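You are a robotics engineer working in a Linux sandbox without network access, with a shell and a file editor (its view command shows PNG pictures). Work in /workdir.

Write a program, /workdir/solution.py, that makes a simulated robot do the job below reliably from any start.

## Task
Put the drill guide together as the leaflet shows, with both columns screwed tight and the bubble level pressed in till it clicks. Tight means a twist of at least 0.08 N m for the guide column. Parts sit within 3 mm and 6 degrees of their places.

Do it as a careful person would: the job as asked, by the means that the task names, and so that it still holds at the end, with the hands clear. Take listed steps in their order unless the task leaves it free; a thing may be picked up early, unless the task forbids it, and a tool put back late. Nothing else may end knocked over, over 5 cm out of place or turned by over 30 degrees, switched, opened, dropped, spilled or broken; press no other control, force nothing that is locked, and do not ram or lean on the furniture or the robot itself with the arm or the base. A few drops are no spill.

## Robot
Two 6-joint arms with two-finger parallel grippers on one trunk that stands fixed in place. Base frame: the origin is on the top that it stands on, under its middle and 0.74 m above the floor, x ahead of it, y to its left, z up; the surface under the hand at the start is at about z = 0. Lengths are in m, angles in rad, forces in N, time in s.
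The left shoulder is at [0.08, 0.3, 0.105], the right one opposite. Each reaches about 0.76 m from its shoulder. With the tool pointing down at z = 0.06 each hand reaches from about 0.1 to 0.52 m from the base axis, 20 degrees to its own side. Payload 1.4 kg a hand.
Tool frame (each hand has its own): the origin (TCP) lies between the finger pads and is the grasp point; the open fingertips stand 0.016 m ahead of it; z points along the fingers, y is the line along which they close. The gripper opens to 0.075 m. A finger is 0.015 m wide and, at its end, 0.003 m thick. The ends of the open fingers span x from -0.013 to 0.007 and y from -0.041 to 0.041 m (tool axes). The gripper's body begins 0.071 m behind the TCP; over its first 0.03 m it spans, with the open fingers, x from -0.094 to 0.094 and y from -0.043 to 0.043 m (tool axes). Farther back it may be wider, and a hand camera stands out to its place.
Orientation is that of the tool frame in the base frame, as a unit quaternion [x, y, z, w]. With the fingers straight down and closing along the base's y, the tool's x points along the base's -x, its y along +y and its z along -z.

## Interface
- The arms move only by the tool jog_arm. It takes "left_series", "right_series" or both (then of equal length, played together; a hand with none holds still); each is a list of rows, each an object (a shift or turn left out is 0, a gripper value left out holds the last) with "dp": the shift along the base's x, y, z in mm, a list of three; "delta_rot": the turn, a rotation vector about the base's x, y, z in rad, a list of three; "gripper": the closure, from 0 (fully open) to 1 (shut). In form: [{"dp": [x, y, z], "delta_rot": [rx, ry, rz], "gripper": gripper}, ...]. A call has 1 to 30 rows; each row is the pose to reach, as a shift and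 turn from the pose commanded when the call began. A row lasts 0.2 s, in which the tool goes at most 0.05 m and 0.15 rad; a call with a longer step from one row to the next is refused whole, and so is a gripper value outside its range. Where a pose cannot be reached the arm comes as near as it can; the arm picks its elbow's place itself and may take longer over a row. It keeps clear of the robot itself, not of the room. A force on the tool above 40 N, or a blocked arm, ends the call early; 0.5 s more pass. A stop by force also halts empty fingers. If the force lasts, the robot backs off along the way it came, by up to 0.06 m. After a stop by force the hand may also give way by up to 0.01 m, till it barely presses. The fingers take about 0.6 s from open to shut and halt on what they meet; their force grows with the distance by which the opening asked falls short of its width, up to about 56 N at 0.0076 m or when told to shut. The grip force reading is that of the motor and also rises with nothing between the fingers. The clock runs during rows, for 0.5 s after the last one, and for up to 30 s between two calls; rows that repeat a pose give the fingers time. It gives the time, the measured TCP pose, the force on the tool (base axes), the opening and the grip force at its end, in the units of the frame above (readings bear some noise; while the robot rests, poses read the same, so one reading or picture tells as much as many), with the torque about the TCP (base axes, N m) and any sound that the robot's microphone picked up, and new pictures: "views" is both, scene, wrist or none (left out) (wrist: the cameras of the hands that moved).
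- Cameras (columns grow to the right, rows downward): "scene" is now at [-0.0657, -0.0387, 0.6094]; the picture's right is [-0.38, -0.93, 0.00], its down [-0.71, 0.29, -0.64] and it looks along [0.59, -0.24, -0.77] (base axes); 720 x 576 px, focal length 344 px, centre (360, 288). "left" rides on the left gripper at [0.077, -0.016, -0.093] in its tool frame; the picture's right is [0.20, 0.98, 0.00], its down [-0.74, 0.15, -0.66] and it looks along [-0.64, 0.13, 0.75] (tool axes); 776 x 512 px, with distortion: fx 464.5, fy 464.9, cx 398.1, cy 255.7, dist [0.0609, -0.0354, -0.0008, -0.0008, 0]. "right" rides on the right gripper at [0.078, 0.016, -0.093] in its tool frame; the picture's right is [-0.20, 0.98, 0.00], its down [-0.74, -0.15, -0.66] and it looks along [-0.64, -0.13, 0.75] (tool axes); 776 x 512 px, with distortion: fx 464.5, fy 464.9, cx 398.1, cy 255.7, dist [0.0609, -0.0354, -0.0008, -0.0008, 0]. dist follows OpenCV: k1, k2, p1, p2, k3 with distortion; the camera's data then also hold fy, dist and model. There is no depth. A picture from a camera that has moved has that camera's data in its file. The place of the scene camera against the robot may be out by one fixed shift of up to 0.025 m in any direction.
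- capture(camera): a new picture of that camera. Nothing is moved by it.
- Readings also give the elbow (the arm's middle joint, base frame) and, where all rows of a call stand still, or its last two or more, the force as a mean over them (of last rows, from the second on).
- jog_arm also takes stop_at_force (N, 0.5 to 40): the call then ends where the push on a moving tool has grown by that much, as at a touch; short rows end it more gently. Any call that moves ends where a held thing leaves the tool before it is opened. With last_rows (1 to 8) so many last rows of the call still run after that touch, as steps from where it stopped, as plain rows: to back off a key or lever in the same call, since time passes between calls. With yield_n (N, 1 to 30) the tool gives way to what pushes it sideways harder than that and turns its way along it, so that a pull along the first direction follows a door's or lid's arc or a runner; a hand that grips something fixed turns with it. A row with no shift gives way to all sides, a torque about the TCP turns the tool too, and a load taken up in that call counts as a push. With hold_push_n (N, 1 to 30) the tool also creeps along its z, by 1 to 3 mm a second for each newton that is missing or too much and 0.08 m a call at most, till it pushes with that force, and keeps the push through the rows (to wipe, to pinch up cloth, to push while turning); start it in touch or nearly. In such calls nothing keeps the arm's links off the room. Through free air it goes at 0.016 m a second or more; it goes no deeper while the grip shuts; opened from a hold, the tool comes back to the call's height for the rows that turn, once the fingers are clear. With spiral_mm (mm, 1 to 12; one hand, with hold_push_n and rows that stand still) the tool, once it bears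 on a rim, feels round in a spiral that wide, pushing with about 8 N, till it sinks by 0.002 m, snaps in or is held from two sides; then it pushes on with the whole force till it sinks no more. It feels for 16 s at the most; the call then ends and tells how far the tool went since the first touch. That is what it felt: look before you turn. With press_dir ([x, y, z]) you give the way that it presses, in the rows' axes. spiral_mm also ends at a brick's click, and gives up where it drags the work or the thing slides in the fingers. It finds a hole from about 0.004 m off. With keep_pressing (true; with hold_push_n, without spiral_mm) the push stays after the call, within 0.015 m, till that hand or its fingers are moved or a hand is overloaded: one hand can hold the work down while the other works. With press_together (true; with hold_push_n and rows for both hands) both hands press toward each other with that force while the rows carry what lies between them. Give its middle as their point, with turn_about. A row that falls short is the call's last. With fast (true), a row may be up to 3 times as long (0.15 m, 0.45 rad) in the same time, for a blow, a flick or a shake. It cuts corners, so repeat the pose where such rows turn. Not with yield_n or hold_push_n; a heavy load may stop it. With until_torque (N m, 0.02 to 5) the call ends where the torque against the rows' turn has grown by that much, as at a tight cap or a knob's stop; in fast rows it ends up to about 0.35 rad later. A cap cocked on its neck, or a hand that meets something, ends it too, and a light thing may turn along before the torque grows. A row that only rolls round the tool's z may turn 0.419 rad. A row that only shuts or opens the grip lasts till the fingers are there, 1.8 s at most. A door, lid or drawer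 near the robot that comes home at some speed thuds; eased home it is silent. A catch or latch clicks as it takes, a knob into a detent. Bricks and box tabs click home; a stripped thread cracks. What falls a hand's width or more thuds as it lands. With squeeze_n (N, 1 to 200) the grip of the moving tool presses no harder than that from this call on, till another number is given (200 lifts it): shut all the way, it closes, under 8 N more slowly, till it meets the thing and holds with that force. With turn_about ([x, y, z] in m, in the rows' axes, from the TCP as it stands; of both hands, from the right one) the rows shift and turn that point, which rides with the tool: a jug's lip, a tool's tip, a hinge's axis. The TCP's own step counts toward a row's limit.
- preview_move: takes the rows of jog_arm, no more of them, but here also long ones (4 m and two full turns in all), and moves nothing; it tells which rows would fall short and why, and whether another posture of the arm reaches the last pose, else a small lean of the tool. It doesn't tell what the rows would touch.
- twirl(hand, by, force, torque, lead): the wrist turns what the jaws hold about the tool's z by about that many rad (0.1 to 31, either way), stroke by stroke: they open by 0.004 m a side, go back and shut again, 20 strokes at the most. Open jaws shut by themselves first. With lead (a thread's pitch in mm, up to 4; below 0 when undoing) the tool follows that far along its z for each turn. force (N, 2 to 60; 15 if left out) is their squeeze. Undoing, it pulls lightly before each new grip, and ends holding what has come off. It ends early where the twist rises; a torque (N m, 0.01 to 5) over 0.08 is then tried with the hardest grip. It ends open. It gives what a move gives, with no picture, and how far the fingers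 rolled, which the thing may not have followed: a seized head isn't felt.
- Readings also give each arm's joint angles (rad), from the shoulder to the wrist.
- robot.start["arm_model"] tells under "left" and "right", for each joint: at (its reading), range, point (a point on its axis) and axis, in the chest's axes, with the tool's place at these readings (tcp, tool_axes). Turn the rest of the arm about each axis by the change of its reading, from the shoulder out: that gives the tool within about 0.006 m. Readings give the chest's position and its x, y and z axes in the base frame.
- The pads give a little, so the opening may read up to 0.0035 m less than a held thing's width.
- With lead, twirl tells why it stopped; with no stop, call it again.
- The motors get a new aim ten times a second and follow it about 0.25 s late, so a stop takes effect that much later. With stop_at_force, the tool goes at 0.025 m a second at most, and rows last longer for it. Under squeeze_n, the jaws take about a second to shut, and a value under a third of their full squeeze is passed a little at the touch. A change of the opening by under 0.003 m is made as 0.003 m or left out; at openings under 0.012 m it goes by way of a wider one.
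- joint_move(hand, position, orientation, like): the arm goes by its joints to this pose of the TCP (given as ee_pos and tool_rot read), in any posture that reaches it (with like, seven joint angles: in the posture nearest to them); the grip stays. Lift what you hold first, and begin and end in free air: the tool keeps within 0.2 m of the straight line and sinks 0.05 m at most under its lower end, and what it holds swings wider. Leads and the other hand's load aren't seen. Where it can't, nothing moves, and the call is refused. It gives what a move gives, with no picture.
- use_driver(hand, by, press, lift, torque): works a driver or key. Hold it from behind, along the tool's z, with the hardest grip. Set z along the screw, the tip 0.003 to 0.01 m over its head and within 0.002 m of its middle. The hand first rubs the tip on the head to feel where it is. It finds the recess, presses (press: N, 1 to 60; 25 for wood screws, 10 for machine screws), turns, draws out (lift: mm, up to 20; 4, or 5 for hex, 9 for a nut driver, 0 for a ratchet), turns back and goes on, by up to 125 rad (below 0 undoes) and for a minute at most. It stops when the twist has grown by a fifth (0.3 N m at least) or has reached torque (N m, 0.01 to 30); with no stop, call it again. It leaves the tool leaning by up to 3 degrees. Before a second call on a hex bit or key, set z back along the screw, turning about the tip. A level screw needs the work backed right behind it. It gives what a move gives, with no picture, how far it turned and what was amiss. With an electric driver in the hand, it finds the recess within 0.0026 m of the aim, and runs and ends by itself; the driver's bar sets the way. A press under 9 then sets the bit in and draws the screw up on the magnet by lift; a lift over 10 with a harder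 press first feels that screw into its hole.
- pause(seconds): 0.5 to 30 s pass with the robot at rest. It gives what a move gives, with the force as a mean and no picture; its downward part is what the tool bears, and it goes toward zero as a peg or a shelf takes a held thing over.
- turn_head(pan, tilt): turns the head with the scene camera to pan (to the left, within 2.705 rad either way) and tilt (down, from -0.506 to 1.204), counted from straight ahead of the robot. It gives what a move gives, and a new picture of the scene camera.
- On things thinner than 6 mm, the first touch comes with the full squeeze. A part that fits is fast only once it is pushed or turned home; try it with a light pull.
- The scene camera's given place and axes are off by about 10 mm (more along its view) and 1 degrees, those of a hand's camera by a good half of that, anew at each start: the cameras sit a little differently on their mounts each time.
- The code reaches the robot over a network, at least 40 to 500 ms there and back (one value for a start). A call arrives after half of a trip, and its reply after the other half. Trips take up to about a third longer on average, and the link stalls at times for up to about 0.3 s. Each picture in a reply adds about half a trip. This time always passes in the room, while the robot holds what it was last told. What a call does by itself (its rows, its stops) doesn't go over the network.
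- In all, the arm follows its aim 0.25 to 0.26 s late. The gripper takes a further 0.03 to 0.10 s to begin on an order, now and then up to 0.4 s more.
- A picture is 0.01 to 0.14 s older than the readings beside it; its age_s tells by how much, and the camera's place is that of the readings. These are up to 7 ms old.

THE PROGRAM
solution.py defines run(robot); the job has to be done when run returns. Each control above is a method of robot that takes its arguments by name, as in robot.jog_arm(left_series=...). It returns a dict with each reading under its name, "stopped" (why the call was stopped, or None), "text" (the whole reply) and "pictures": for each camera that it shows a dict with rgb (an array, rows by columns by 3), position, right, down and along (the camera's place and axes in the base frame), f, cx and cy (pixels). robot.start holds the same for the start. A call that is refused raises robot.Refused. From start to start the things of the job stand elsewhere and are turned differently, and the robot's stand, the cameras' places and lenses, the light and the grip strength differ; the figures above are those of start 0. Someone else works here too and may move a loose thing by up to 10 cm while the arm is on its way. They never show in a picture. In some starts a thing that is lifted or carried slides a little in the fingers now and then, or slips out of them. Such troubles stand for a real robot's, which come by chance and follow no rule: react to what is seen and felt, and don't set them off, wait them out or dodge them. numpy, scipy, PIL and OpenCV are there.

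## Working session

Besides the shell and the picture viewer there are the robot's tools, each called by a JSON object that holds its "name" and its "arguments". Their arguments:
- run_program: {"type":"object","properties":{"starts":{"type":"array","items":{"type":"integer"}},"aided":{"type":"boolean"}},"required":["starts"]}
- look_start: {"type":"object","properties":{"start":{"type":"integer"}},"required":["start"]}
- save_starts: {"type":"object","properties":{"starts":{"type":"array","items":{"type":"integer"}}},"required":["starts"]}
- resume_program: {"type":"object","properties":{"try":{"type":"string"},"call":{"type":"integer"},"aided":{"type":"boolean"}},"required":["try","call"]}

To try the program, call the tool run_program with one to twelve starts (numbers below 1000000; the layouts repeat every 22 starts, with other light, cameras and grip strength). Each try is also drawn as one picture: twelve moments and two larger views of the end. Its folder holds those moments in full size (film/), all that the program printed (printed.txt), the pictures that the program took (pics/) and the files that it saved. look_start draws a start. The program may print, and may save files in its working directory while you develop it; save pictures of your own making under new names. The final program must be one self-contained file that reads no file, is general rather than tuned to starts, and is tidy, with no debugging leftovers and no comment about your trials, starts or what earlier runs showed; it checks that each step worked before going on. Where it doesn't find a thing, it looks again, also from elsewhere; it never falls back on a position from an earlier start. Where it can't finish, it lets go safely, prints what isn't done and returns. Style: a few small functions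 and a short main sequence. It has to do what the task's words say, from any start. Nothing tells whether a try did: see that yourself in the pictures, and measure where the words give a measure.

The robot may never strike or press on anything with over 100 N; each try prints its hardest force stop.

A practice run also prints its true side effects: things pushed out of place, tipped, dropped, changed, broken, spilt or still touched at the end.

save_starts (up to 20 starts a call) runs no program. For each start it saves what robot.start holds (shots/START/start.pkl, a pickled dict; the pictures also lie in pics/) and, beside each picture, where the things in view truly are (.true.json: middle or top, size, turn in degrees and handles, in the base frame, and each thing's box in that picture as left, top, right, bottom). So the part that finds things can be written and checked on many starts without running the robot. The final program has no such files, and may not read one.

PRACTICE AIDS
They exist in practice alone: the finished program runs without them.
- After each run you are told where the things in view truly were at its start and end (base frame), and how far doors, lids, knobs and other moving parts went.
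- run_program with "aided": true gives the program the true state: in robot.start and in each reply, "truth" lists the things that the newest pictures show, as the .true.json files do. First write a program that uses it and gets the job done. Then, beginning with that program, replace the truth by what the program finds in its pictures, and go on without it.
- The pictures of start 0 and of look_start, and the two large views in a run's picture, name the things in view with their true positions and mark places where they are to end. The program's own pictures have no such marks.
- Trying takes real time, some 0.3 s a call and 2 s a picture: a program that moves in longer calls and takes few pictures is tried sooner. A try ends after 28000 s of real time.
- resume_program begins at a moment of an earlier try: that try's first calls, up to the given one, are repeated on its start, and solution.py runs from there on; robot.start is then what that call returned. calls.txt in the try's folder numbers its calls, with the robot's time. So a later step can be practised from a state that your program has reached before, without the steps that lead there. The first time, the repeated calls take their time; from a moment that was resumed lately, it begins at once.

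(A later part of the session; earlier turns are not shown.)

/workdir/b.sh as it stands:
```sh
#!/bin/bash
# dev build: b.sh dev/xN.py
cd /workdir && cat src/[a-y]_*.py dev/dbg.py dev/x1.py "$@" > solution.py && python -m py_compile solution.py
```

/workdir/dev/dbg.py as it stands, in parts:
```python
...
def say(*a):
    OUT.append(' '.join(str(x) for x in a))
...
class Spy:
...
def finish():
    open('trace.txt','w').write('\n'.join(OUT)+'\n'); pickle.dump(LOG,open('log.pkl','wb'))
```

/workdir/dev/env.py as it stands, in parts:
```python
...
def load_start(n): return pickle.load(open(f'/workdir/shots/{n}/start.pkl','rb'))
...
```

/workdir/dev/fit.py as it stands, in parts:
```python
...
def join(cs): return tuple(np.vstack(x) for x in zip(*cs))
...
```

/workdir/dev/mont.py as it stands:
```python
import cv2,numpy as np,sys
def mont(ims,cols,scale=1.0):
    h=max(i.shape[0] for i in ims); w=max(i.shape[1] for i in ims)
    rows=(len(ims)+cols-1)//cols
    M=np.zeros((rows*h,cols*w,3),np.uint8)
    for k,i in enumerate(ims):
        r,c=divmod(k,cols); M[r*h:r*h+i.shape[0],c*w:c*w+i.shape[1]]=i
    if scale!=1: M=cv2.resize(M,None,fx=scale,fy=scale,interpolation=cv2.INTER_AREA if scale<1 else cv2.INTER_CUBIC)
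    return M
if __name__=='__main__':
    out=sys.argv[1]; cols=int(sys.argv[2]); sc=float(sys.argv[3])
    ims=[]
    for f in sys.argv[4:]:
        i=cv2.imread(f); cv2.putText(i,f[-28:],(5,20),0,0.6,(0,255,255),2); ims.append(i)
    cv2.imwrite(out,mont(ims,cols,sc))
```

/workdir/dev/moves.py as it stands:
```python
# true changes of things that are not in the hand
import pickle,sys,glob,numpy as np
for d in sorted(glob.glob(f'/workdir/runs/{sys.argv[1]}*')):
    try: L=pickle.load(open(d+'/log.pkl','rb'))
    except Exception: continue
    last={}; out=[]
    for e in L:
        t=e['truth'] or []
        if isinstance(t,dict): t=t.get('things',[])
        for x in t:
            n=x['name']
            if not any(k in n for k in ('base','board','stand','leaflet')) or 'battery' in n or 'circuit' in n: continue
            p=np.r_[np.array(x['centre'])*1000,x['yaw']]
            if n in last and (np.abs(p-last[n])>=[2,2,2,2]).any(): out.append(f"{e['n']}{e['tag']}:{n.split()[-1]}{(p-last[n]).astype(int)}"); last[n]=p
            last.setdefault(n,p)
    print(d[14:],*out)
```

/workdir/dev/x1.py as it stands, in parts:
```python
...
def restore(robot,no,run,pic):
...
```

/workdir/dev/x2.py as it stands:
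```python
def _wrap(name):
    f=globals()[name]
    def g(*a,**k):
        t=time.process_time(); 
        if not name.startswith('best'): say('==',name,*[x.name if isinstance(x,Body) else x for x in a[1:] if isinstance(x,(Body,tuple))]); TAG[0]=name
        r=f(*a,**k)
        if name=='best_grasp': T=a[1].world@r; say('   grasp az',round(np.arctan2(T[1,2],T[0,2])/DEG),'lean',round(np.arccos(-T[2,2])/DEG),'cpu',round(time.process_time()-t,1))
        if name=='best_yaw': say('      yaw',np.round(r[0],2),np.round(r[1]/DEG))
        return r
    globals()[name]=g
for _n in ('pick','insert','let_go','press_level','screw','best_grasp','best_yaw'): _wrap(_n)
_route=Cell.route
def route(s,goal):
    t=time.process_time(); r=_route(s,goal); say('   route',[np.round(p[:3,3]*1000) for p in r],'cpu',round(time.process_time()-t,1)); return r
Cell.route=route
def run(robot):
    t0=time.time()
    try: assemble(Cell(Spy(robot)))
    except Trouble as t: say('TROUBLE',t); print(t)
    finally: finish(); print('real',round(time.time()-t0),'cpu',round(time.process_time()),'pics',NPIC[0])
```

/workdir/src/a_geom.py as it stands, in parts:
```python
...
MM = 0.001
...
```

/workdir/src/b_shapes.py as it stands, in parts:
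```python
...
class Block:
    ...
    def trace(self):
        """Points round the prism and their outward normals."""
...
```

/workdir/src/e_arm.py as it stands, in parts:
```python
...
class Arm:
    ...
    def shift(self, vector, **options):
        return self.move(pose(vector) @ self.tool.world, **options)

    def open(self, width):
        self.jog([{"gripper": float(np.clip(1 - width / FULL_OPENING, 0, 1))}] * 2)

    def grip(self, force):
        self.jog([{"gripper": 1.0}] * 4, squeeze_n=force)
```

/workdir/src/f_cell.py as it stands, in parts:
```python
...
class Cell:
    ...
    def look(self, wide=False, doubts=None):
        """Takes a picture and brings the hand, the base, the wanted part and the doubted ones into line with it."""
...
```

```bash
cd /workdir
tail -22 runs/019_start7/trace.txt | cut -c1-250; echo; tail -22 runs/019_start11/trace.txt | cut -c1-250
```

```text
  [509] preview_move every row is in reach
   grasp az 80 lean 45 cpu 0.6
  [510] t827 n2 dp[0 0 0] dr[0. 0. 0.] g0.45  -> [ 430.2 -138.5  112.4] F[ 2.   0.2 -0.3] M[ 0.01 -0.03  0.  ] w40.7 gf0.1
   route [array([ 273., -236.,  101.]), array([ 211., -176.,   73.])] cpu 0.3
  [511] t830 n9 dp[-154.3  -94.9  -10.5] dr[11.1 -4.8 14. ]  -> [ 275.2 -234.1  100.8] F[ 0.9 -0.5  0.4] M[-0.02 -0.01 -0.03] w40.7 gf0.1
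  [512] t831 n5 dp[-61.4  60.6 -27.3] dr[-11.2   2.1   4.6]  -> [ 214.9 -172.9   76.3] F[0.7 1.2 1.3] M[ 0.04 -0.01  0.01] w40.7 gf0.1
  pic157 pick tcp[ 214.3 -172.6   75.4] off[-0.6  0.3 -0.9] sk[ 0.1 -1.1  0.2] boar171/0.95 base134/0.87 bush57/0.88 pin46/0.96 pin25/0.76 leve34/0.85 colu48/1.00 colu74/0.96 spri84/0.65 spri104/0.87
  [514] t833 n3 dp[ 0.6 18.9 -4.2] dr[-0.9  0.7 -0.4]  -> [ 214.5 -154.5   71.8] F[ 0.5 -0.8  0.2] M[0.03 0.03 0.04] w40.7 gf0.1
  pic158 pick tcp[ 214.2 -154.7   70.6] off[-0.3 -0.2 -1.2] sk[-0.3 -1.1  0.2] boar127/0.97 base116/0.88 bush57/0.82 pin46/1.00 pin27/0.74 leve15/0.87 colu18/1.00 colu76/0.97 spri50/0.84 spri104/0.97
  [516] t835 n3 dp[ 4.5 22.8 -1. ] dr[0.3 0.2 0.1]  -> [ 218.1 -131.5   69.7] F[-1.6 -0.6 -0.3] M[ 0.   -0.01 -0.01] w40.7 gf0.1
  pic159 pick tcp[ 217.9 -132.6   68. ] off[-0.2 -1.1 -1.7] sk[-0.5 -1.1  0.1] boar70/0.97 base93/0.94 bush41/0.80 pin46/0.89 pin29/0.79 colu90/0.94 spri104/0.92
  [518] t838 n4 dp[0 0 0] dr[0. 0. 0.] g1.00 squeeze_n=20 -> [ 219.  -131.6   69.9] F[-0.5  0.6  0.1] M[ 0.02 -0.01  0.01] w22.7 gf17.2
  pic160 pick tcp[ 218.6 -132.5   68.2] off[-0.4 -0.9 -1.7] sk[-0.4 -1.2  0.1] boar70/0.97 base93/0.92 bush41/0.78 pin46/0.91 pin28/0.82 colu106/0.95 spri68/0.94
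      spring [-189.2  -27.9    0.1] r[0.4 0.3 0.1] n spring [ 219. -128.   47.] y1.0 t1 | n spring [454. -94.  77.] y-17.0 t0
  [520] t839 n4 dp[ 0.  0. 25.] dr[0. 0. 0.]  -> [ 218.3 -131.7   93.5] F[-0.7  0.2 -1.9] M[ 0.03 -0.04  0.  ] w22.7 gf17.0
  pic161 pick tcp[ 218.5 -132.9   92.2] off[ 0.2 -1.2 -1.3] sk[-0.6 -1.   0.1] boar38/1.00 base106/0.82 bush39/0.87 pin48/1.00 pin29/0.69 colu130/0.96 spri68/0.97
     held [-189.7  -28.3   24.1] r[0.2 0.6 0.1] d [0. 0. 0.] r[0. 0. 0.] n spring [ 219. -128.   71.] y1.0 t1 | n spring [454. -94.  77.] y-17.0 t0
== insert spring Seat(at=(-48, 0), mouth=180, rest=42, home=30.1)
      yaw 0.99 -9.0
   route [array([ 303., -151.,  272.]), array([ 358., -102.,  266.])] cpu 0.2
  [522] t843 n9 dp[ 84.5 -18.5 180. ] dr[ -1.1  -0.  -37.1]  -> [ 298.9 -148.9  266.4] F[0.7 0.7 2.1] M[-0.05  0.04 -0.02] w0.0 gf13.9 >> heard: thud stopped in row 8 (right hand): the held thing left the tool; the commanded pose is now the measured 
TROUBLE the arm was stopped on its way

  [493] preview_move every row is in reach
   grasp az 80 lean 45 cpu 0.4
  [494] t838 n2 dp[0 0 0] dr[0. 0. 0.] g0.45  -> [ 342.  -152.1  146.9] F[1.1 1.2 0.7] M[-0.05  0.01 -0.03] w41.5 gf0.0
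   route [array([ 258., -239.,   68.]), array([ 271., -179.,   73.])] cpu 0.0
  [495] t840 n7 dp[-82.8 -87.3 -78. ] dr[17.8 -3.7  0.1]  -> [ 262.1 -240.5   66. ] F[ 2.3 -1.1  0.2] M[-0.04 -0.02 -0.03] w41.5 gf0.0
  [496] t842 n4 dp[10.  61.2  8.1] dr[-1.5  0.3  1.9]  -> [ 270.  -177.3   75.1] F[-2.4  1.   0.4] M[-0.01  0.08 -0.04] w41.5 gf0.1
  pic151 pick tcp[ 268.7 -175.9   73.8] off[-1.3  1.4 -1.3] sk[-0.1 -0.3  0. ] boar74/0.96 base193/0.64 bush56/0.89 pin41/0.71 leve35/0.83 colu79/0.97 colu29/1.00 spri104/0.88 spri91/0.70 stan51/0.80 spin132/0.73
  [498] t844 n3 dp[ 6.2 19.7 -2.6] dr[-0.7  0.4 -0. ]  -> [ 276.4 -157.8   73.1] F[-1.3 -0.3 -1.6] M[ 0.01 -0.01  0.04] w41.5 gf0.1
  pic152 pick tcp[ 275.5 -157.6   71.7] off[-0.9  0.2 -1.4] sk[-0.3 -0.2  0. ] boar43/0.91 base184/0.65 bush56/0.89 pin42/0.74 leve35/0.89 colu83/0.96 colu31/0.97 spri104/0.97 spri83/0.64 stan44/0.89 spin78/0.79
  [500] t846 n3 dp[ 3.4 23.  -2.2] dr[ 0.2 -0.  -0.1]  -> [ 280.2 -135.3   71.2] F[-2.1 -0.5  0.6] M[0.02 0.04 0.02] w41.5 gf0.0
  pic153 pick tcp[ 279.7 -135.4   69.6] off[-0.5 -0.1 -1.6] sk[-0.5 -0.2  0.1] boar17/1.00 base158/0.65 bush56/0.95 pin41/0.71 leve34/0.94 colu90/0.98 colu39/0.95 spri104/0.89 spri71/0.68 stan34/0.91
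  [502] t849 n4 dp[0 0 0] dr[0. 0. 0.] g1.00 squeeze_n=20 -> [ 279.8 -135.1   71.3] F[1.9 0.6 0.4] M[ 0.02  0.08 -0.01] w22.8 gf16.6
  pic154 pick tcp[ 279.3 -135.    69.7] off[-0.5  0.1 -1.6] sk[-0.5 -0.1 -0.1] boar16/1.00 base158/0.65 bush56/0.95 pin47/0.74 leve34/0.94 colu96/0.98 colu51/0.94 spri72/0.96 spri71/0.66 stan36/0.86 spin14/0.36
      spring [-122.8  -28.5    0.2] r[0.4 0.2 0.1] n spring [ 215. -135.   47.] y3.0 t0 | n spring [ 281. -132.   47.] y3.0 t0
  [504] t851 n4 dp[ 0.  0. 25.] dr[0. 0. 0.]  -> [ 280.  -135.4   96.2] F[-0.2  0.3 -1.2] M[0.03 0.   0.02] w22.8 gf17.4
  pic155 pick tcp[ 279.3 -135.1   94.2] off[-0.7  0.3 -2. ] sk[-0.4 -0.2  0.1] boar21/1.00 base179/0.83 bush72/0.94 pin49/0.84 leve34/1.00 colu137/0.99 colu75/0.93 spri72/0.82 spri46/0.91 stan44/0.93
     held [-122.7  -28.4   24.7] r[ 0.4  0.2 -0.2] d [0. 0. 0.] r[0. 0. 0.] n spring [ 215. -135.   47.] y3.0 t0 | n spring [ 281. -132.   72.] y3.0 t0
== insert spring Seat(at=(48, 0), mouth=180, rest=42, home=30.1)
      yaw 0.97 -17.0
   route [array([ 374., -146.,  213.]), array([ 402., -123.,  275.]), array([447., -98., 268.])] cpu 0.2
  [506] t854 n8 dp[ 95.1 -10.6 118.8] dr[ -0.3  -0.  -11.4]  -> [ 329.3 -142.1  158.3] F[2.7 0.2 1.9] M[0.04 0.07 0.01] w5.8 gf0.0 >> stopped in row 4 (right hand): the held thing left the tool; the commanded pose is now the measured one
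TROUBLE the arm was stopped on its way
```

```bash
cd /workdir && grep -c "" runs/019*/trace.txt; grep -n "REFIT\|SLID" runs/019*/trace.txt | cut -c1-200; python dev/moves.py 019; grep -h "until_torque" runs/019*/trace.txt | sed 's/dp\[[^]]*\] dr\[[^]]*\]//' | cut -c1-220
```

```text
runs/019_start10/trace.txt:912
runs/019_start11/trace.txt:673
runs/019_start6/trace.txt:917
runs/019_start7/trace.txt:701
runs/019_start8/trace.txt:901
runs/019_start9/trace.txt:938
019_start10
019_start11
019_start6
019_start7
019_start8
019_start9
  [303] t548 n14  until_torque=0.14 -> [ 459.6 -118.8  125.5] F[1.8 0.9 1.2] M[-0.13  0.07 -0.01] w15.5 gf33.5
  [309] t563 n14  until_torque=0.14 -> [ 459.4 -120.   126.1] F[-0.1 -0.5  3. ] M[ 0.05 -0.14  0.04] w15.5 gf34.6
  [315] t577 n14  until_torque=0.14 -> [ 459.7 -120.2  126.3] F[4.1 1.3 1.3] M[-0.07  0.08  0.02] w15.5 gf34.5
  [321] t592 n14  until_torque=0.14 -> [ 459.9 -119.9  126.3] F[3.4 0.7 0.8] M[-0.05  0.11  0.09] w15.5 gf34.2
  [327] t603 n14  until_torque=0.14 -> [ 464.1 -122.1  127. ] F[-3.4 -0.5 -0.2] M[-0.01 -0.12 -0.11] w15.5 gf34.9 >> stopped in row 3 (right hand): the torque grew by the amount asked; the commanded pose is now the measu
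  [333] t611 n14  until_torque=0.14 -> [ 463.6 -123.1  125.2] F[-4.  -1.6  0. ] M[ 0.07 -0.02 -0.12] w15.5 gf35.1 >> stopped in row 3 (right hand): the torque grew by the amount asked; the commanded pose is now the measu
  [456] t923 n14  until_torque=0.14 -> [ 364.5 -115.7  127.1] F[ 0.8 -1.4  0.1] M[0.09 0.02 0.  ] w15.5 gf33.1
  [462] t936 n14  until_torque=0.14 -> [ 364.2 -116.4  126. ] F[3.9 2.3 0.9] M[-0.07  0.08  0.05] w15.5 gf34.4
  [468] t951 n14  until_torque=0.14 -> [ 365.  -115.9  126.1] F[2.7 0.5 1. ] M[-0.09 -0.01  0.02] w15.5 gf34.7
  [474] t967 n14  until_torque=0.14 -> [ 365.7 -117.2  126.6] F[1.2 0.5 1.2] M[ 0.02  0.07 -0.13] w15.5 gf34.6 >> stopped in row 12 (right hand): the torque grew by the amount asked; the commanded pose is now the measure
  [480] t978 n14  until_torque=0.14 -> [ 368.6 -119.7  125.9] F[-2.4 -0.9 -0.2] M[ 0.09  0.01 -0.13] w15.5 gf34.9 >> stopped in row 3 (right hand): the torque grew by the amount asked; the commanded pose is now the measu
  [331] t515 n14  until_torque=0.14 -> [ 447.2 -100.4  129. ] F[-1.9 -0.6 -0.9] M[ 0.06 -0.06 -0.08] w15.5 gf34.5 >> stopped in row 3 (right hand): the torque grew by the amount asked; the commanded pose is now the measu
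  [337] t522 n14  until_torque=0.14 -> [ 448.2 -101.6  127.5] F[-3.9 -0.4 -0.9] M[ 0.06  0.03 -0.14] w15.5 gf37.6 >> stopped in row 2 (right hand): the torque grew by the amount asked; the commanded pose is now the measu
  [481] t824 n14  until_torque=0.14 -> [ 352.7 -104.6  128.9] F[-3.1 -0.5 -0.1] M[ 0.03 -0.06 -0.12] w15.5 gf36.6 >> stopped in row 3 (right hand): the torque grew by the amount asked; the commanded pose is now the measu
  [487] t831 n14  until_torque=0.14 -> [ 352.5 -106.9  128.5] F[-2.6 -0.9  0.3] M[ 0.06 -0.11 -0.09] w15.5 gf38.0 >> stopped in row 3 (right hand): the torque grew by the amount asked; the commanded pose is now the measu
  [312] t469 n14  until_torque=0.14 -> [ 447.3 -119.4  124.7] F[ 6.2  0.2 -0.1] M[0.12 0.29 0.07] w15.3 gf38.2
  [318] t483 n14  until_torque=0.14 -> [ 447.  -121.3  125.4] F[2.1 1.  0. ] M[ 0.08 -0.16  0.05] w15.5 gf34.4
  [324] t494 n14  until_torque=0.14 -> [ 445.7 -121.2  126.1] F[ 3.9  2.5 -2.5] M[-0.06  0.2   0.03] w15.3 gf34.2
  [330] t509 n14  until_torque=0.14 -> [ 448.2 -121.6  125.5] F[-0.8 -0.8 -0.3] M[ 0.11 -0.17 -0.12] w15.3 gf37.7 >> stopped in row 13 (right hand): the torque grew by the amount asked; the commanded pose is now the meas
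  [336] t518 n14  until_torque=0.14 -> [ 450.7 -124.6  125.8] F[-5.  -0.4  1.2] M[ 0.05 -0.09 -0.14] w15.5 gf37.9 >> stopped in row 3 (right hand): the torque grew by the amount asked; the commanded pose is now the measu
  [454] t787 n14  until_torque=0.14 -> [ 350.9 -120.6  125.9] F[ 3.8  2.9 -0.4] M[-0.11  0.14  0.01] w15.3 gf34.6
  [460] t799 n14  until_torque=0.14 -> [ 350.4 -120.3  126.5] F[2.  0.4 2.5] M[-0.03  0.13  0.02] w15.5 gf34.3
  [466] t812 n14  until_torque=0.14 -> [ 350.4 -120.9  126. ] F[1.9 1.7 0.2] M[-0.08 -0.01  0.02] w15.5 gf34.0
  [472] t826 n14  until_torque=0.14 -> [ 350.  -121.4  125.6] F[-0.6 -0.4  0.1] M[ 0.07  0.02 -0.11] w15.3 gf36.9 >> stopped in row 14 (right hand): the torque grew by the amount asked; the commanded pose is now the meas
  [478] t836 n14  until_torque=0.14 -> [ 353.3 -125.4  126.7] F[-1.  -1.   0.4] M[ 0.08  0.02 -0.07] w15.3 gf36.8 >> stopped in row 3 (right hand): the torque grew by the amount asked; the commanded pose is now the measu
  [317] t476 n14  until_torque=0.14 -> [ 452.  -100.2  127.7] F[-2.9 -0.9  0.4] M[ 0.1  -0.05 -0.09] w15.4 gf38.8 >> stopped in row 3 (right hand): the torque grew by the amount asked; the commanded pose is now the measu
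  [323] t483 n14  until_torque=0.14 -> [ 452.7 -100.1  128. ] F[-4.3 -2.   0.2] M[ 0.2 -0.1 -0.1] w15.4 gf34.2 >> stopped in row 3 (right hand): the torque grew by the amount asked; the commanded pose is now the measured
  [456] t770 n14  until_torque=0.14 -> [ 357.4 -103.5  127.6] F[-2.3 -1.  -0.7] M[ 0.04 -0.01 -0.11] w15.4 gf37.7 >> stopped in row 3 (right hand): the torque grew by the amount asked; the commanded pose is now the measu
  [462] t777 n14  until_torque=0.14 -> [ 357.4 -104.5  127.9] F[-1.3 -0.4 -0.3] M[ 0.07 -0.14 -0.12] w15.4 gf37.2 >> stopped in row 3 (right hand): the torque grew by the amount asked; the commanded pose is now the measu
  [305] t563 n14  until_torque=0.14 -> [ 446.6 -103.4  130. ] F[-1.1 -0.1  0.3] M[-0.02  0.07 -0.07] w15.5 gf34.5 >> stopped in row 6 (right hand): the torque grew by the amount asked; the commanded pose is now the measu
  [311] t574 n14  until_torque=0.14 -> [ 448.4 -105.8  129.8] F[-3.7 -1.1 -3.1] M[ 0.08 -0.05 -0.09] w15.5 gf33.0 >> stopped in row 3 (right hand): the torque grew by the amount asked; the commanded pose is now the measu
  [432] t879 n14  until_torque=0.14 -> [348.1 -93.  132.3] F[0.5 1.5 2.9] M[-0.04 -0.05  0.02] w15.4 gf33.6
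  [438] t894 n14  until_torque=0.14 -> [348.3 -93.1 131.6] F[-1.6 -0.2  0.7] M[ 0.05 -0.1   0.07] w15.4 gf34.7
  [444] t909 n14  until_torque=0.14 -> [348.9 -93.8 131.9] F[ 2.6  1.9 -0.4] M[-0.02  0.04  0.02] w15.4 gf34.7
  [450] t926 n14  until_torque=0.14 -> [348.4 -93.  132.3] F[-1.3 -1.6  5.1] M[ 0.1  -0.09  0.13] w15.4 gf34.8
  [456] t937 n14  until_torque=0.14 -> [352.  -97.7 130.7] F[-1.9 -0.7  0.3] M[ 0.05 -0.01 -0.11] w15.5 gf34.5 >> stopped in row 3 (right hand): the torque grew by the amount asked; the commanded pose is now the measured
  [462] t945 n14  until_torque=0.14 -> [352.7 -98.8 130.7] F[0.7 1.3 1.5] M[-0.05 -0.05 -0.15] w15.5 gf33.1 >> stopped in row 3 (right hand): the torque grew by the amount asked; the commanded pose is now the measured on
  [314] t468 n14  until_torque=0.14 -> [ 447.2 -114.   127.8] F[ 2.1  0.2 -3.5] M[-0.01 -0.07  0.  ] w15.4 gf33.7
  [320] t479 n14  until_torque=0.14 -> [ 446.8 -114.   126.9] F[ 3.8  2.4 -1.1] M[0.08 0.15 0.02] w15.4 gf34.0
  [326] t492 n14  until_torque=0.14 -> [ 447.6 -114.4  127.4] F[1.9 0.8 0. ] M[ 0.05 -0.19  0.02] w15.4 gf34.2
  [332] t505 n14  until_torque=0.14 -> [ 447.3 -114.8  128.1] F[-1.5 -1.   0.1] M[ 0.12 -0.01 -0.11] w15.4 gf33.8 >> stopped in row 14 (right hand): the torque grew by the amount asked; the commanded pose is now the meas
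  [338] t515 n14  until_torque=0.14 -> [ 450.5 -118.9  129. ] F[-2.5 -0.9  0.7] M[ 0.02  0.06 -0.07] w15.4 gf33.3 >> stopped in row 3 (right hand): the torque grew by the amount asked; the commanded pose is now the measu
  [456] t780 n14  until_torque=0.14 -> [ 349.7 -110.9  128.2] F[ 4.2  2.3 -0.3] M[-0.05  0.2   0.03] w15.4 gf32.3
  [462] t793 n14  until_torque=0.14 -> [ 350.1 -113.   127.9] F[ 3.3  2.1 -0.6] M[-0.24  0.08  0.05] w15.4 gf33.0
  [468] t806 n14  until_torque=0.14 -> [ 348.6 -112.   128.4] F[3.2 0.4 0. ] M[-0.15  0.23  0.03] w15.4 gf33.4
  [474] t821 n14  until_torque=0.14 -> [ 349.2 -112.7  129.2] F[ 0.3 -1.1 -0.5] M[ 0.04 -0.06  0.11] w15.4 gf33.8
  [480] t830 n14  until_torque=0.14 -> [ 354.  -115.9  129.7] F[-2.3 -0.7  0.3] M[ 0.09 -0.11 -0.18] w15.4 gf33.6 >> stopped in row 3 (right hand): the torque grew by the amount asked; the commanded pose is now the measu
  [486] t837 n14  until_torque=0.14 -> [ 354.  -115.7  130. ] F[-3.8 -1.1  0.1] M[ 0.17 -0.17 -0.1 ] w15.4 gf33.8 >> stopped in row 3 (right hand): the torque grew by the amount asked; the commanded pose is now the measu
```

View /workdir/runs/019_start7/film.png

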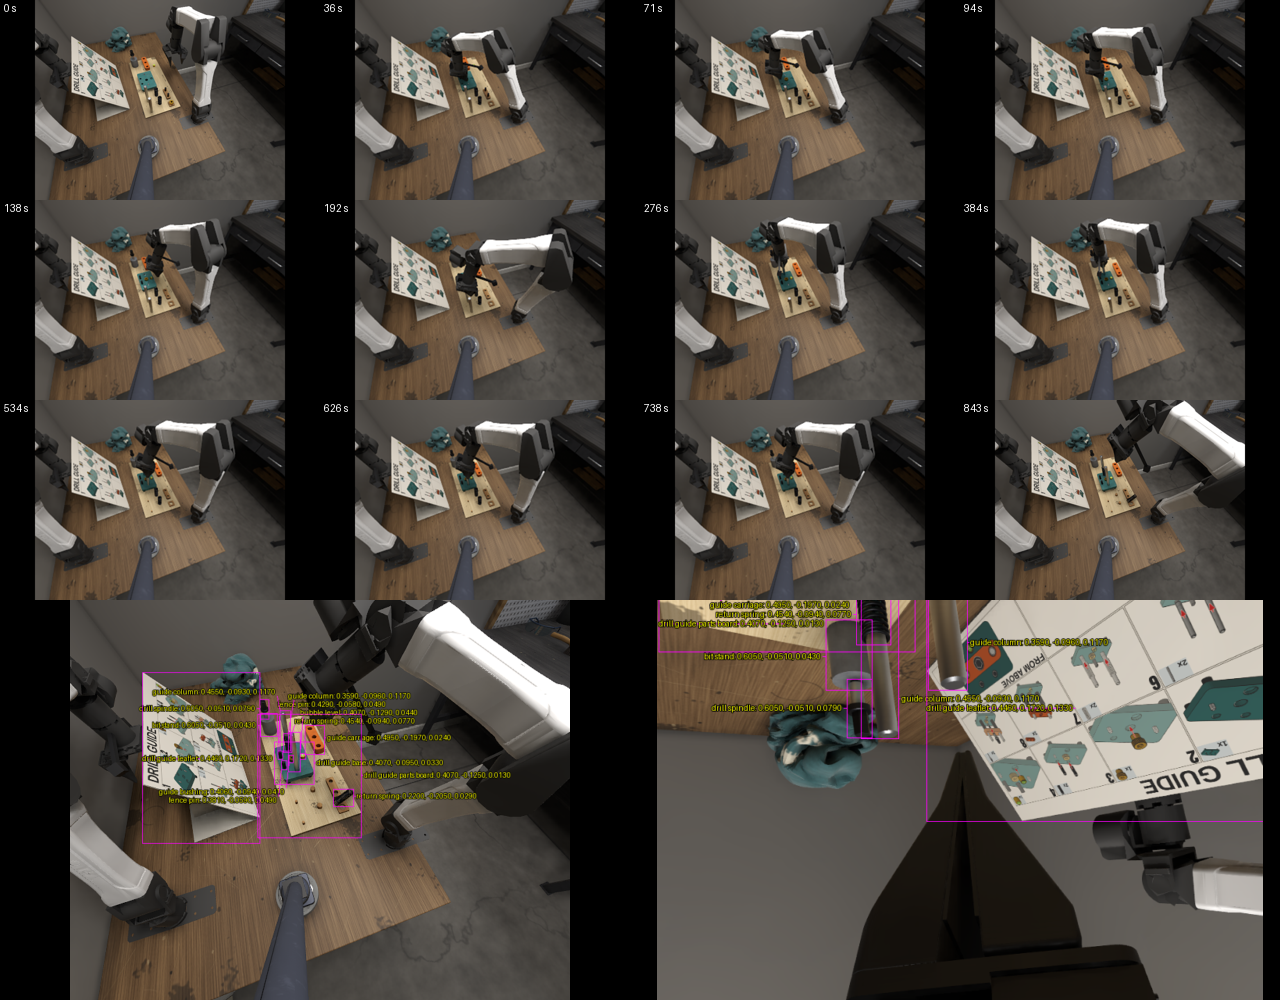

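```bash
cd /workdir && python dev/mont.py /tmp/m.jpg 2 1.0 runs/019_start7/v161.jpg runs/019_start11/v155.jpg; tail -4 runs/019_start7/calls.txt | cut -c1-300; tail -3 runs/019_start11/calls.txt | cut -c1-300; tail -25 runs/019_start9/trace.txt | cut -c1-220
```

```text
519 837.7 s capture
520 839.4 s jog_arm
521 839.4 s capture
522 842.6 s jog_arm
504 850.8 s jog_arm
505 850.9 s capture
506 853.5 s jog_arm
  pic219 insert tcp[ 398.3 -111.4  224.8] off[-3.4 -3.5  3.7] sk[-3.8 -2.8 -2.1] colu26/0.96 colu26/0.73 spin70/0.81
     held [-1.3  0.4 99.3] r[ -0.2  -0.1 -63.8] d [-0.  -0.   0.2] r[-0.  0.  0.]  spindle [ 402. -108.  173.] y-64.0 t2
  [669] t1032 n7 dp[  1.2  -1.  -20. ] dr[ 0.2 -0.   0.5] stop_at_force=12 -> [ 402.  -108.7  201.1] F[ 1.9  1.3 -0.5] M[-0.08  0.02  0.02] w18.9 gf39.8
  pic220 insert tcp[ 397.8 -111.5  205. ] off[-4.2 -2.8  3.9] sk[-3.9 -3.2 -2. ] colu20/0.80 colu44/0.93 carr20/0.50 stan15/0.33 spin37/0.86
     held [-1.5  0.4 79.6] r[ -0.1  -0.3 -63.2] d [-0.  -0.   0.2] r[-0.  0.  0.]  spindle [ 402. -108.  152.] y-63.0 t2
  [671] t1034 n7 dp[  1.8  -0.9 -20. ] dr[ 0.2  0.2 -0.2] stop_at_force=12 -> [ 404.3 -110.   182.4] F[1.4 2.4 0.2] M[-0.02  0.03 -0.01] w18.9 gf40.1
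  pic221 insert tcp[ 400.6 -112.8  186.2] off[-3.7 -2.8  3.8] sk[-3.9 -3.  -2.1] colu11/0.91 colu49/0.98 carr45/0.47 stan38/0.42 spin27/0.89
     held [ 1.2  0.2 60.7] r[  0.2   0.1 -63.2] d [-0.  -0.   0.2] r[-0.  0.  0.]  spindle [ 405. -109.  134.] y-63.0 t2
  [673] t1037 n7 dp[ -1.1   0.3 -20. ] dr[-0.2  0.1 -0.2] stop_at_force=12 -> [ 403.7 -109.3  163.3] F[ 0.3 -0.1 -0.5] M[ 0.01 -0.04 -0.01] w18.9 gf40.0
  pic222 insert tcp[ 400.3 -113.3  165.1] off[-3.4 -4.   1.8] sk[-3.5 -1.8 -2.3] colu36/0.94 carr85/0.81 stan38/0.97 spin16/0.94
     held [-0.8  0.7 39.5] r[  0.1   1.2 -63. ] d [-0.  -0.   0.2] r[-0.  0.  0.]  spindle [ 404. -109.  115.] y-63.0 t2
  [675] t1038 n4 dp[-1.   0.7 -8.1] dr[-0.7 -0.9 -0.4] stop_at_force=12 -> [ 403.4 -108.3  157.1] F[0.9 0.7 2.3] M[-0.03  0.06  0.01] w18.9 gf39.8
  pic223 insert tcp[ 400.6 -112.8  159.2] off[-2.8 -4.5  2.1] sk[-3.6 -2.  -2.4] colu35/1.00 carr78/0.99 stan41/1.00
     held [ 1.4 -0.2 33.7] r[  0.   -0.  -63.6] d [-0.  -0.   0.2] r[-0.  0.  0.]  spindle [ 406. -109.  109.] y-64.0 t1
  [677] t1040 n2 dp[-1.3  0.2 -2.2] dr[0.  0.  0.3] stop_at_force=12 -> [ 403.  -108.   156.7] F[0.7 1.7 3.7] M[-0.05  0.14  0.04] w18.9 gf40.4
  pic224 insert tcp[ 400.5 -112.7  159. ] off[-2.5 -4.7  2.3] sk[-3.6 -2.  -2.5] colu35/1.00 carr78/0.96 stan41/1.00
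     held [ 2.1 -0.1 33.6] r[  0.3  -0.5 -63.8] d [-0.  -0.   0.2] r[-0.  0.  0.]  spindle [ 406. -109.  109.] y-64.0 t0
== let_go spindle Seat(at=(0, 0), mouth=124, rest=33, home=33)
  [679] t1041 n2 dp[0 0 0] dr[0. 0. 0.] g0.51  -> [ 402.5 -108.4  154.7] F[0.6 0.9 0. ] M[-0.01 -0.05  0.02] w36.8 gf0.0
  [680] t1043 n4 dp[-24.8   1.6  -2.7] dr[0. 0. 0.]  -> [ 378.8 -105.5  151.7] F[1.9 1.6 1.5] M[ 0.04 -0.02  0.04] w36.8 gf0.0
  pic225 let_go tcp[ 376.2 -109.5  153.6] off[-2.6 -4.   1.9] sk[-3.6 -2.1 -2.4] boar27/1.00 colu56/0.84 carr101/0.92 stan54/0.98 spin17/1.00
      spindle [ 0.  -0.  33.4] r[  0.2   0.2 -63.4]  spindle [ 406. -109.  109.] y-64.0 t0
  [682] t1045 n4 dp[-24.8   1.5  -2.8] dr[0. 0. 0.]  -> [ 354.  -103.9  148.9] F[1.5 0.4 0.5] M[0.03 0.   0.02] w36.8 gf0.1
  pic226 let_go tcp[ 351.6 -107.   150.8] off[-2.4 -3.1  1.9] sk[-3.5 -2.4 -2.3] boar47/1.00 base10/1.00 pin14/0.86 colu69/0.86 spri15/1.00 spri18/0.56 carr102/0.94 stan79/0.97 spin17/0.94
      spindle [ 0.  -0.  33.4] r[  0.3   0.2 -63.4]  spindle [ 406. -109.  109.] y-64.0 t0
```

View /tmp/m.jpg

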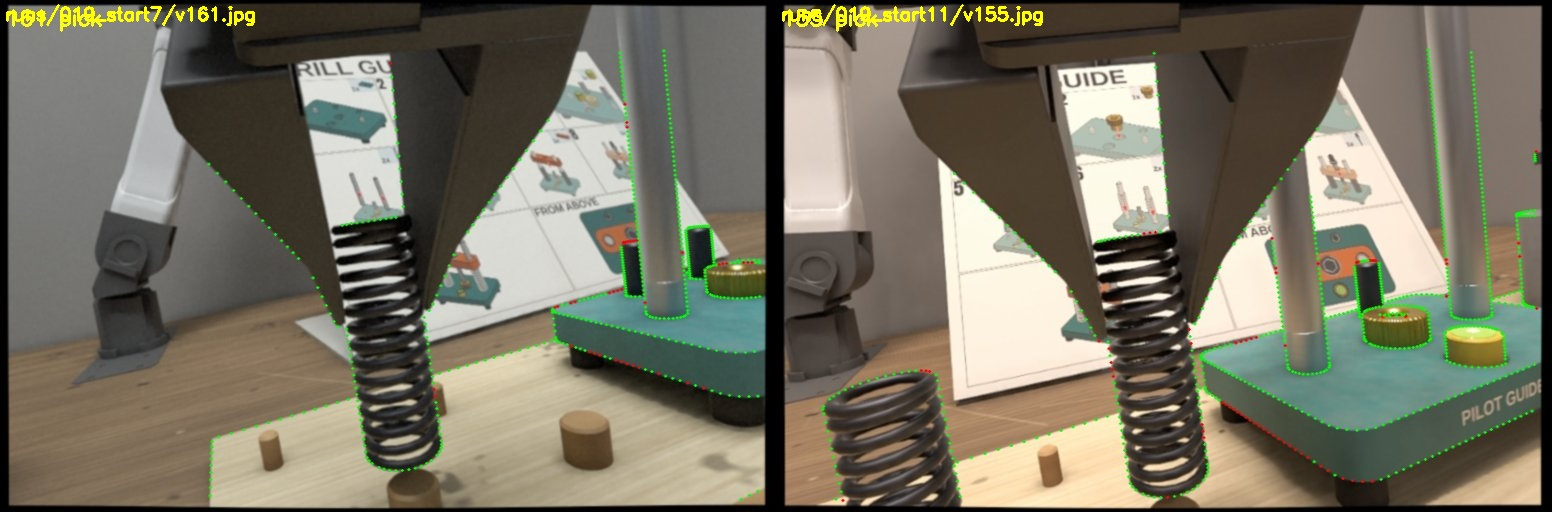

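```bash
cd /workdir && cat > dev/x3.py <<'E'
def run(robot):
    try:
        c=restore(Spy(robot),11,'019_start11',155); a=c.arm
        a.grip(45); c.look()
        for k in range(6):
            ok=a.shift(np.array([95,-10,119])*MM/4); c.look()
            if not ok: break
    except Trouble as t: say('TROUBLE',t); print(t)
    finally: finish()
E
./b.sh dev/x2.py dev/x3.py
```

```text
(no output)
```

{"name": "resume_program", "arguments": {"try": "019_start11", "call": 505, "aided": true}}

```text
start 11: the program ran to its end; ended at 855 s after 4 calls; force stops 0; side effects: none; picture: runs/020_start11/film.png
truly, at the start (base frame, m): drill guide base middle [0.401, -0.097, 0.033], turned 3.0 degrees; guide bushing middle [0.191, -0.2, 0.026], turned 3.0 degrees; fence pin middle [0.243, -0.197, 0.033], turned 3.0 degrees; fence pin middle [0.289, -0.195, 0.033], turned 3.0 degrees; return spring middle [0.215, -0.135, 0.047], turned 3.0 degrees; return spring middle [0.28, -0.131, 0.047], turned 3.0 degrees; guide carriage middle [0.583, -0.13, 0.024], turned 3.0 degrees; drill spindle middle [0.599, -0.048, 0.079], turned 3.0 degrees; bubble level middle [0.546, -0.188, 0.02], turned 3.0 degrees; guide column middle [0.175, -0.074, 0.087], turned 3.0 degrees; guide column middle [0.25, -0.07, 0.087], turned 3.0 degrees; drill guide leaflet middle [0.417, 0.161, 0.133], turned -5.0 degrees; drill guide parts board middle [0.403, -0.127, 0.013], turned 3.0 degrees; bit stand middle [0.599, -0.049, 0.043], turned 3.0 degrees
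truly, at the end (base frame, m): drill guide base middle [0.401, -0.097, 0.033], turned 3.0 degrees; guide bushing middle [0.401, -0.097, 0.041], turned -8.0 degrees; fence pin middle [0.376, -0.063, 0.049], turned 7.0 degrees; fence pin middle [0.423, -0.06, 0.049], turned 5.0 degrees; return spring middle [0.215, -0.135, 0.047], turned 3.0 degrees; return spring middle [0.305, -0.134, 0.047], turned -8.0 degrees; drill spindle middle [0.599, -0.048, 0.079], turned 3.0 degrees; bubble level middle [0.403, -0.131, 0.044], turned 16.0 degrees; guide column middle [0.354, -0.1, 0.117], turned 5.0 degrees; guide column middle [0.449, -0.095, 0.117], turned -22.0 degrees; drill guide parts board middle [0.403, -0.127, 0.013], turned 3.0 degrees; drill guide leaflet middle [0.417, 0.161, 0.133], turned -5.0 degrees; bit stand middle [0.599, -0.049, 0.043], turned 3.0 degrees
```

```bash
cd /workdir; cut -c1-260 runs/020*/trace.txt
```

```text
  [1] t852 n4 dp[0 0 0] dr[0. 0. 0.] g1.00 squeeze_n=45 -> [ 280.5 -135.8   96.6] F[-1.8 -0.2 -1.7] M[ 0.   -0.02  0.01] w22.4 gf43.9
  pic156  tcp[ 279.6 -135.    95. ] off[-0.9  0.8 -1.6] sk[-0.4 -0.3  0.2] boar20/1.00 base179/0.85 bush72/0.93 pin47/0.83 leve34/1.00 colu137/0.99 colu77/0.96 spri71/0.87 spri45/0.89 stan43/0.93
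     held [-122.4  -28.3   25.5] r[ 0.4  0.2 -0.1] d [0. 0. 0.] r[0. 0. 0.] n spring [ 215. -135.   47.] y3.0 t0 | n spring [ 281. -132.   73.] y3.0 t0
  [3] t855 n3 dp[23.7 -2.5 29.8] dr[0. 0. 0.]  -> [ 303.9 -137.5  125.4] F[ 0.1 -0.3  0. ] M[ 0.01 -0.02  0.  ] w0.0 gf0.0 >> stopped in row 3 (right hand): the held thing left the tool; the commanded pose is now the measured one
  pic157  tcp[ 302.2 -136.4  124.2] off[-1.7  1.1 -1.2] sk[-0.4 -0.2  0.2] boar16/1.00 base79/0.95 bush72/0.97 pin53/0.79 leve35/1.00 colu178/0.97 colu104/0.92 spri70/0.16 stan54/0.94 spin45/0.56
     held [-99.6 -30.7  54.7] r[0.3 0.1 0.2] d [0. 0. 0.] r[0. 0. 0.] n spring [ 215. -135.   47.] y3.0 t0 | n spring [ 305. -134.   47.] y-8.0 t0
```

```bash
cd /workdir
cat > dev/sum.py <<'E'
# one line per step: grasp, seat ease, number of looks, retries
import sys,glob,re
for d in sorted(glob.glob(f'/workdir/runs/{sys.argv[1]}*')):
    try: L=open(d+'/trace.txt').read().split('\n')
    except Exception: continue
    out=[]; cur=None
    for l in L:
        if l.startswith('== '):
            w=l.split(); cur=dict(k=w[1],n=w[2] if len(w)>2 else '',p=0,x=''); out.append(cur)
        elif cur is None: continue
        elif l.startswith('  pic'): cur['p']+=1
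        elif 'grasp az' in l: w=l.split(); cur['x']+=f' {w[2]}/{w[4]}'
        elif l.startswith('      yaw') and cur['k']=='insert': w=l.split(); cur['x']+=f' e{w[1]}y{w[2][:-2]}'
        elif 'watch' in l and cur['k']=='insert': cur['x']+='w'+('!' if 'SLID' in l else '')
        elif l.startswith('TROUBLE'): cur['x']+=' '+l
    print(d[14:],' '.join((f"| {c['n'][:4]}" if c['k']=='pick' else c['k'][0].upper())+f"{c['p']}{c['x']}" for c in out if c['k']!='let_go'))
E
python dev/sum.py 019; python dev/held.py 019_start9 | cut -c1-330
```

```text
019_start10 | bush5 70/5 I9 e0.78y-3 | pin5 70/15 I7 e0.99y-2 | pin5 70/15 I5 e0.99y7 | leve5 60/20 I5 e0.99y18 P3 | carr5 -2/32 I4 e0.85y0 | colu5 70/22 I8 e0.95y-23 S23 | colu5 70/22 I5 e0.99y7 S22 | spri5 70/45 I15 e0.97y-12 | spri5 80/45 I11 e0.99y-12 | carr5 -2/32 I10 e0.82y0 | spin5 50/55 I13 e0.54y28
019_start11 | bush5 80/5 I10 e0.9y-7 | pin5 80/15 I9 e0.99y3 | pin5 80/15 I5 e0.99y4 | leve5 70/20 I8 e0.99y13 P3 | carr5 3/32 I8 e0.85y0 | colu5 80/22 I5 e0.95y-27 S22 | colu5 80/22 I8 e0.99y3 S22 | spri5 80/45 I0 e0.97y-17 TROUBLE the arm was stopped on its way
019_start6 | bush5 0/5 I5 e0.83y69 | pin5 70/15 I6 e0.99y9 | pin5 70/15 I9 e0.99y8 | leve5 60/20 I7 e0.99y19 P3 | carr5 -1/32 I4 e0.85y0 | colu5 70/22 I8 e0.94y-22 S22 | colu5 70/22 I3 e0.99y-1 S22 | spri5 70/45 I15 e0.97y-11 | spri5 80/45 I14 e0.99y-11 | carr5 -2/32 I9 e0.85y0 | spin5 60/55 I15 e0.52y19
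019_start7 | bush5 70/5 I6 e0.85y1 | pin5 80/15 I7 e0.99y1 | pin5 80/15 I6 e0.99y1 | leve5 70/20 I7 e0.99y11 P3 | carr5 1/32 I6 e0.85y0 | colu5 80/22 I6 e0.95y-29 S22 | colu5 80/22 I3 e0.99y-0 S22 | spri5 80/45 I11 e0.97y-19 | spri5 80/45 I0 e0.99y-9 TROUBLE the arm was stopped on its way
019_start8 | bush5 -10/5 I5 e0.99y85 | pin5 70/15 I7 e0.99y5 | pin5 70/15 I6 e0.99y5 | leve5 70/20 I5 e0.99y5 P3 | carr5 -5/32 I4 e0.85y0 | colu5 70/22 I4 e0.99y-4 S22 | colu5 70/22 I4 e0.99y4 S23 | spri5 70/45 I13 e0.99y-5 | spri5 80/45 I15 e0.99y-5 | carr5 -5/36 I12 e0.85y0 | spin5 60/55 I14 e0.9y25
019_start9 | bush5 -10/5 I6 e0.82y77 | pin5 70/15 I9 e0.99y7 | pin5 70/15 I8 e0.99y7 | leve5 70/20 I6 e0.99y7 P3 | carr5 -3/32 I8 e0.85y0 | colu5 70/22 I6 e0.95y-23 S22 | colu5 70/22 I3 e0.99y-4 S23 | spri5 70/45 I20 e0.97y-13 | spri5 80/45 I13 e0.99y-13 | carr5 -3/32 I7 e0.81y0 | spin5 60/55 I14 e0.68y-63
019_start9
  10 bushing (-1,-1,0.5|0/0)(-1,-0,0.8|0/0)(-1,-0,0.6|0/1)(-1,-0,0.8|0/0)(-1,-1,0.6|0/0)(-1,-1,0.3|0/0)(-1,0,-0.3|0/0)
  23 pin (0,-1,-0.3|0/0)(-1,0,0.4|0/0)(-1,0,0.2|1/1)(-1,-0,0.3|0/0)(-1,-0,0.0|0/0)(-1,-0,0.3|0/0)(-2,-0,0.7|0/0)(-1,0,-0.2|0/0)(-1,-0,-0.1|0/0)(-1,0,0.2|0/0)
  39 pin (-0,-1,-0.3|0/0)(-1,-1,0.8|0/0)(-1,-0,0.1|0/0)(-1,-0,0.4|0/0)(-1,-0,0.2|0/0)(-1,-0,0.8|0/0)(-0,-0,-0.2|0/0)(-1,-0,0.5|0/0)(-1,0,0.2|0/0)
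  54 level (0,1,-0.4|0/0)(-1,-1,0.7|1/1)(-1,-1,0.2|0/0)(-1,-1,0.1|0/0)(-1,-1,0.0|0/0)(-1,-1,0.2|0/0)(-1,-0,0.2|0/0)
  70 carriage (-1,0,-0.4|2/2)(-2,-1,-0.5|1/0)(-1,-0,-0.1|0/0)(-1,-1,-0.2|0/1)(-2,-1,-0.4|0/1)(-0,-1,-0.4|0/1)(0,-1,-0.0|0/0)(1,-1,-0.1|0/0)(1,-1,-0.2|0/0)
  85 column (-1,-1,-0.3|1/1)(-2,-1,0.5|1/2)(-2,-1,-0.1|1/1)(-2,-1,0.3|0/1)(-2,-1,0.6|0/0)(-2,-2,0.3|0/1)(-2,-1,0.5|0/0)
  118 column (-1,-1,0.0|1/1)(-1,-1,0.8|2/2)(-1,-1,0.6|0/1)(-2,-1,0.4|0/0)
  149 spring (0,-0,0.3|0/1)(-1,2,-2.3|1/1)(-0,1,-0.6|1/1)(-1,0,0.3|0/1)(-2,-1,0.6|1/1)(-2,-1,1.9|0/1)(-2,-1,1.4|0/1)(-2,-1,2.0|0/0)(-3,-1,2.1|1/0)(-2,-1,2.0|1/1)(-2,-2,2.7|1/3)(-3,-2,3.0|1/2)(-1,-1,2.9|0/3)(-2,-1,2.5|0/4)(0,-0,3.8|0/4)(-0,-0,3.8|0/2)(-1,-1,3.4|0/1)(-2,-1,1.8|1/1)(-2,-1,0.8|1/1)(-2,0,0.9|0/1)(-3,-0,0.8|0/1)
  176 spring (-0,-0,-0.0|1/1)(-1,-1,2.3|1/1)(-1,-1,1.8|0/0)(-2,-2,1.9|0/0)(-2,-1,1.3|0/0)(-1,-2,1.0|0/0)(-2,-1,1.6|0/2)(-2,-1,4.0|1/2)(-2,-2,3.6|0/2)(-3,-2,2.5|0/1)(-3,-1,-0.0|0/1)(-3,-1,0.0|1/1)(-3,-1,0.7|0/1)(-3,-1,0.5|0/0)
  196 carriage (-2,-0,-0.2|2/2)(-2,-1,1.2|1/2)(-2,-0,0.7|1/1)(-2,-0,0.8|0/0)(-1,-0,0.6|0/0)(-1,-0,0.6|0/0)(-1,-0,0.1|0/0)(-1,0,0.5|0/0)
  210 spindle (-0,0,-0.8|1/1)(-2,0,0.3|2/1)(4,1,4.0|0/2)(2,0,3.0|1/2)(3,-0,2.0|0/2)(3,0,1.3|0/2)(3,-0,2.1|0/2)(2,-0,1.8|0/2)(3,-0,1.1|0/2)(0,-0,1.5|0/2)(0,-0,2.8|0/2)(-0,0,1.9|0/2)(-0,-0,-0.3|1/2)(-1,-0,-0.1|0/1)(-1,-0,-0.2|1/0)
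```

```bash
cd /workdir && python - <<'E'
s=open('dev/x1.py').read()+''
print('look' in s, len(s))
s=open('dev/dbg.py').read()
print('Cell.look=look' in s)
E
grep -n "Cell.look=look" dev/*.py; grep -n "def tr" dev/*.py; grep -c watch solution.py dev/dbg.py dev/x1.py; python - <<'E'
exec(open('/workdir/dev/env.py').read())
st=load_start(0); print(np.array(st['arm_model']['right']['range']))
E
```

```text
True 1329
False
dev/x1.py:9:Cell.look=look
dev/x1.py:10:def tr(robot,*names):
solution.py:4
dev/dbg.py:0
dev/x1.py:0
[[-2.58  3.02]
 [-1.54  2.06]
 [ 0.    0.  ]
 [ 0.03  3.05]
 [-1.54  1.54]
 [ 0.03  3.11]
 [-2.06  2.06]]
```

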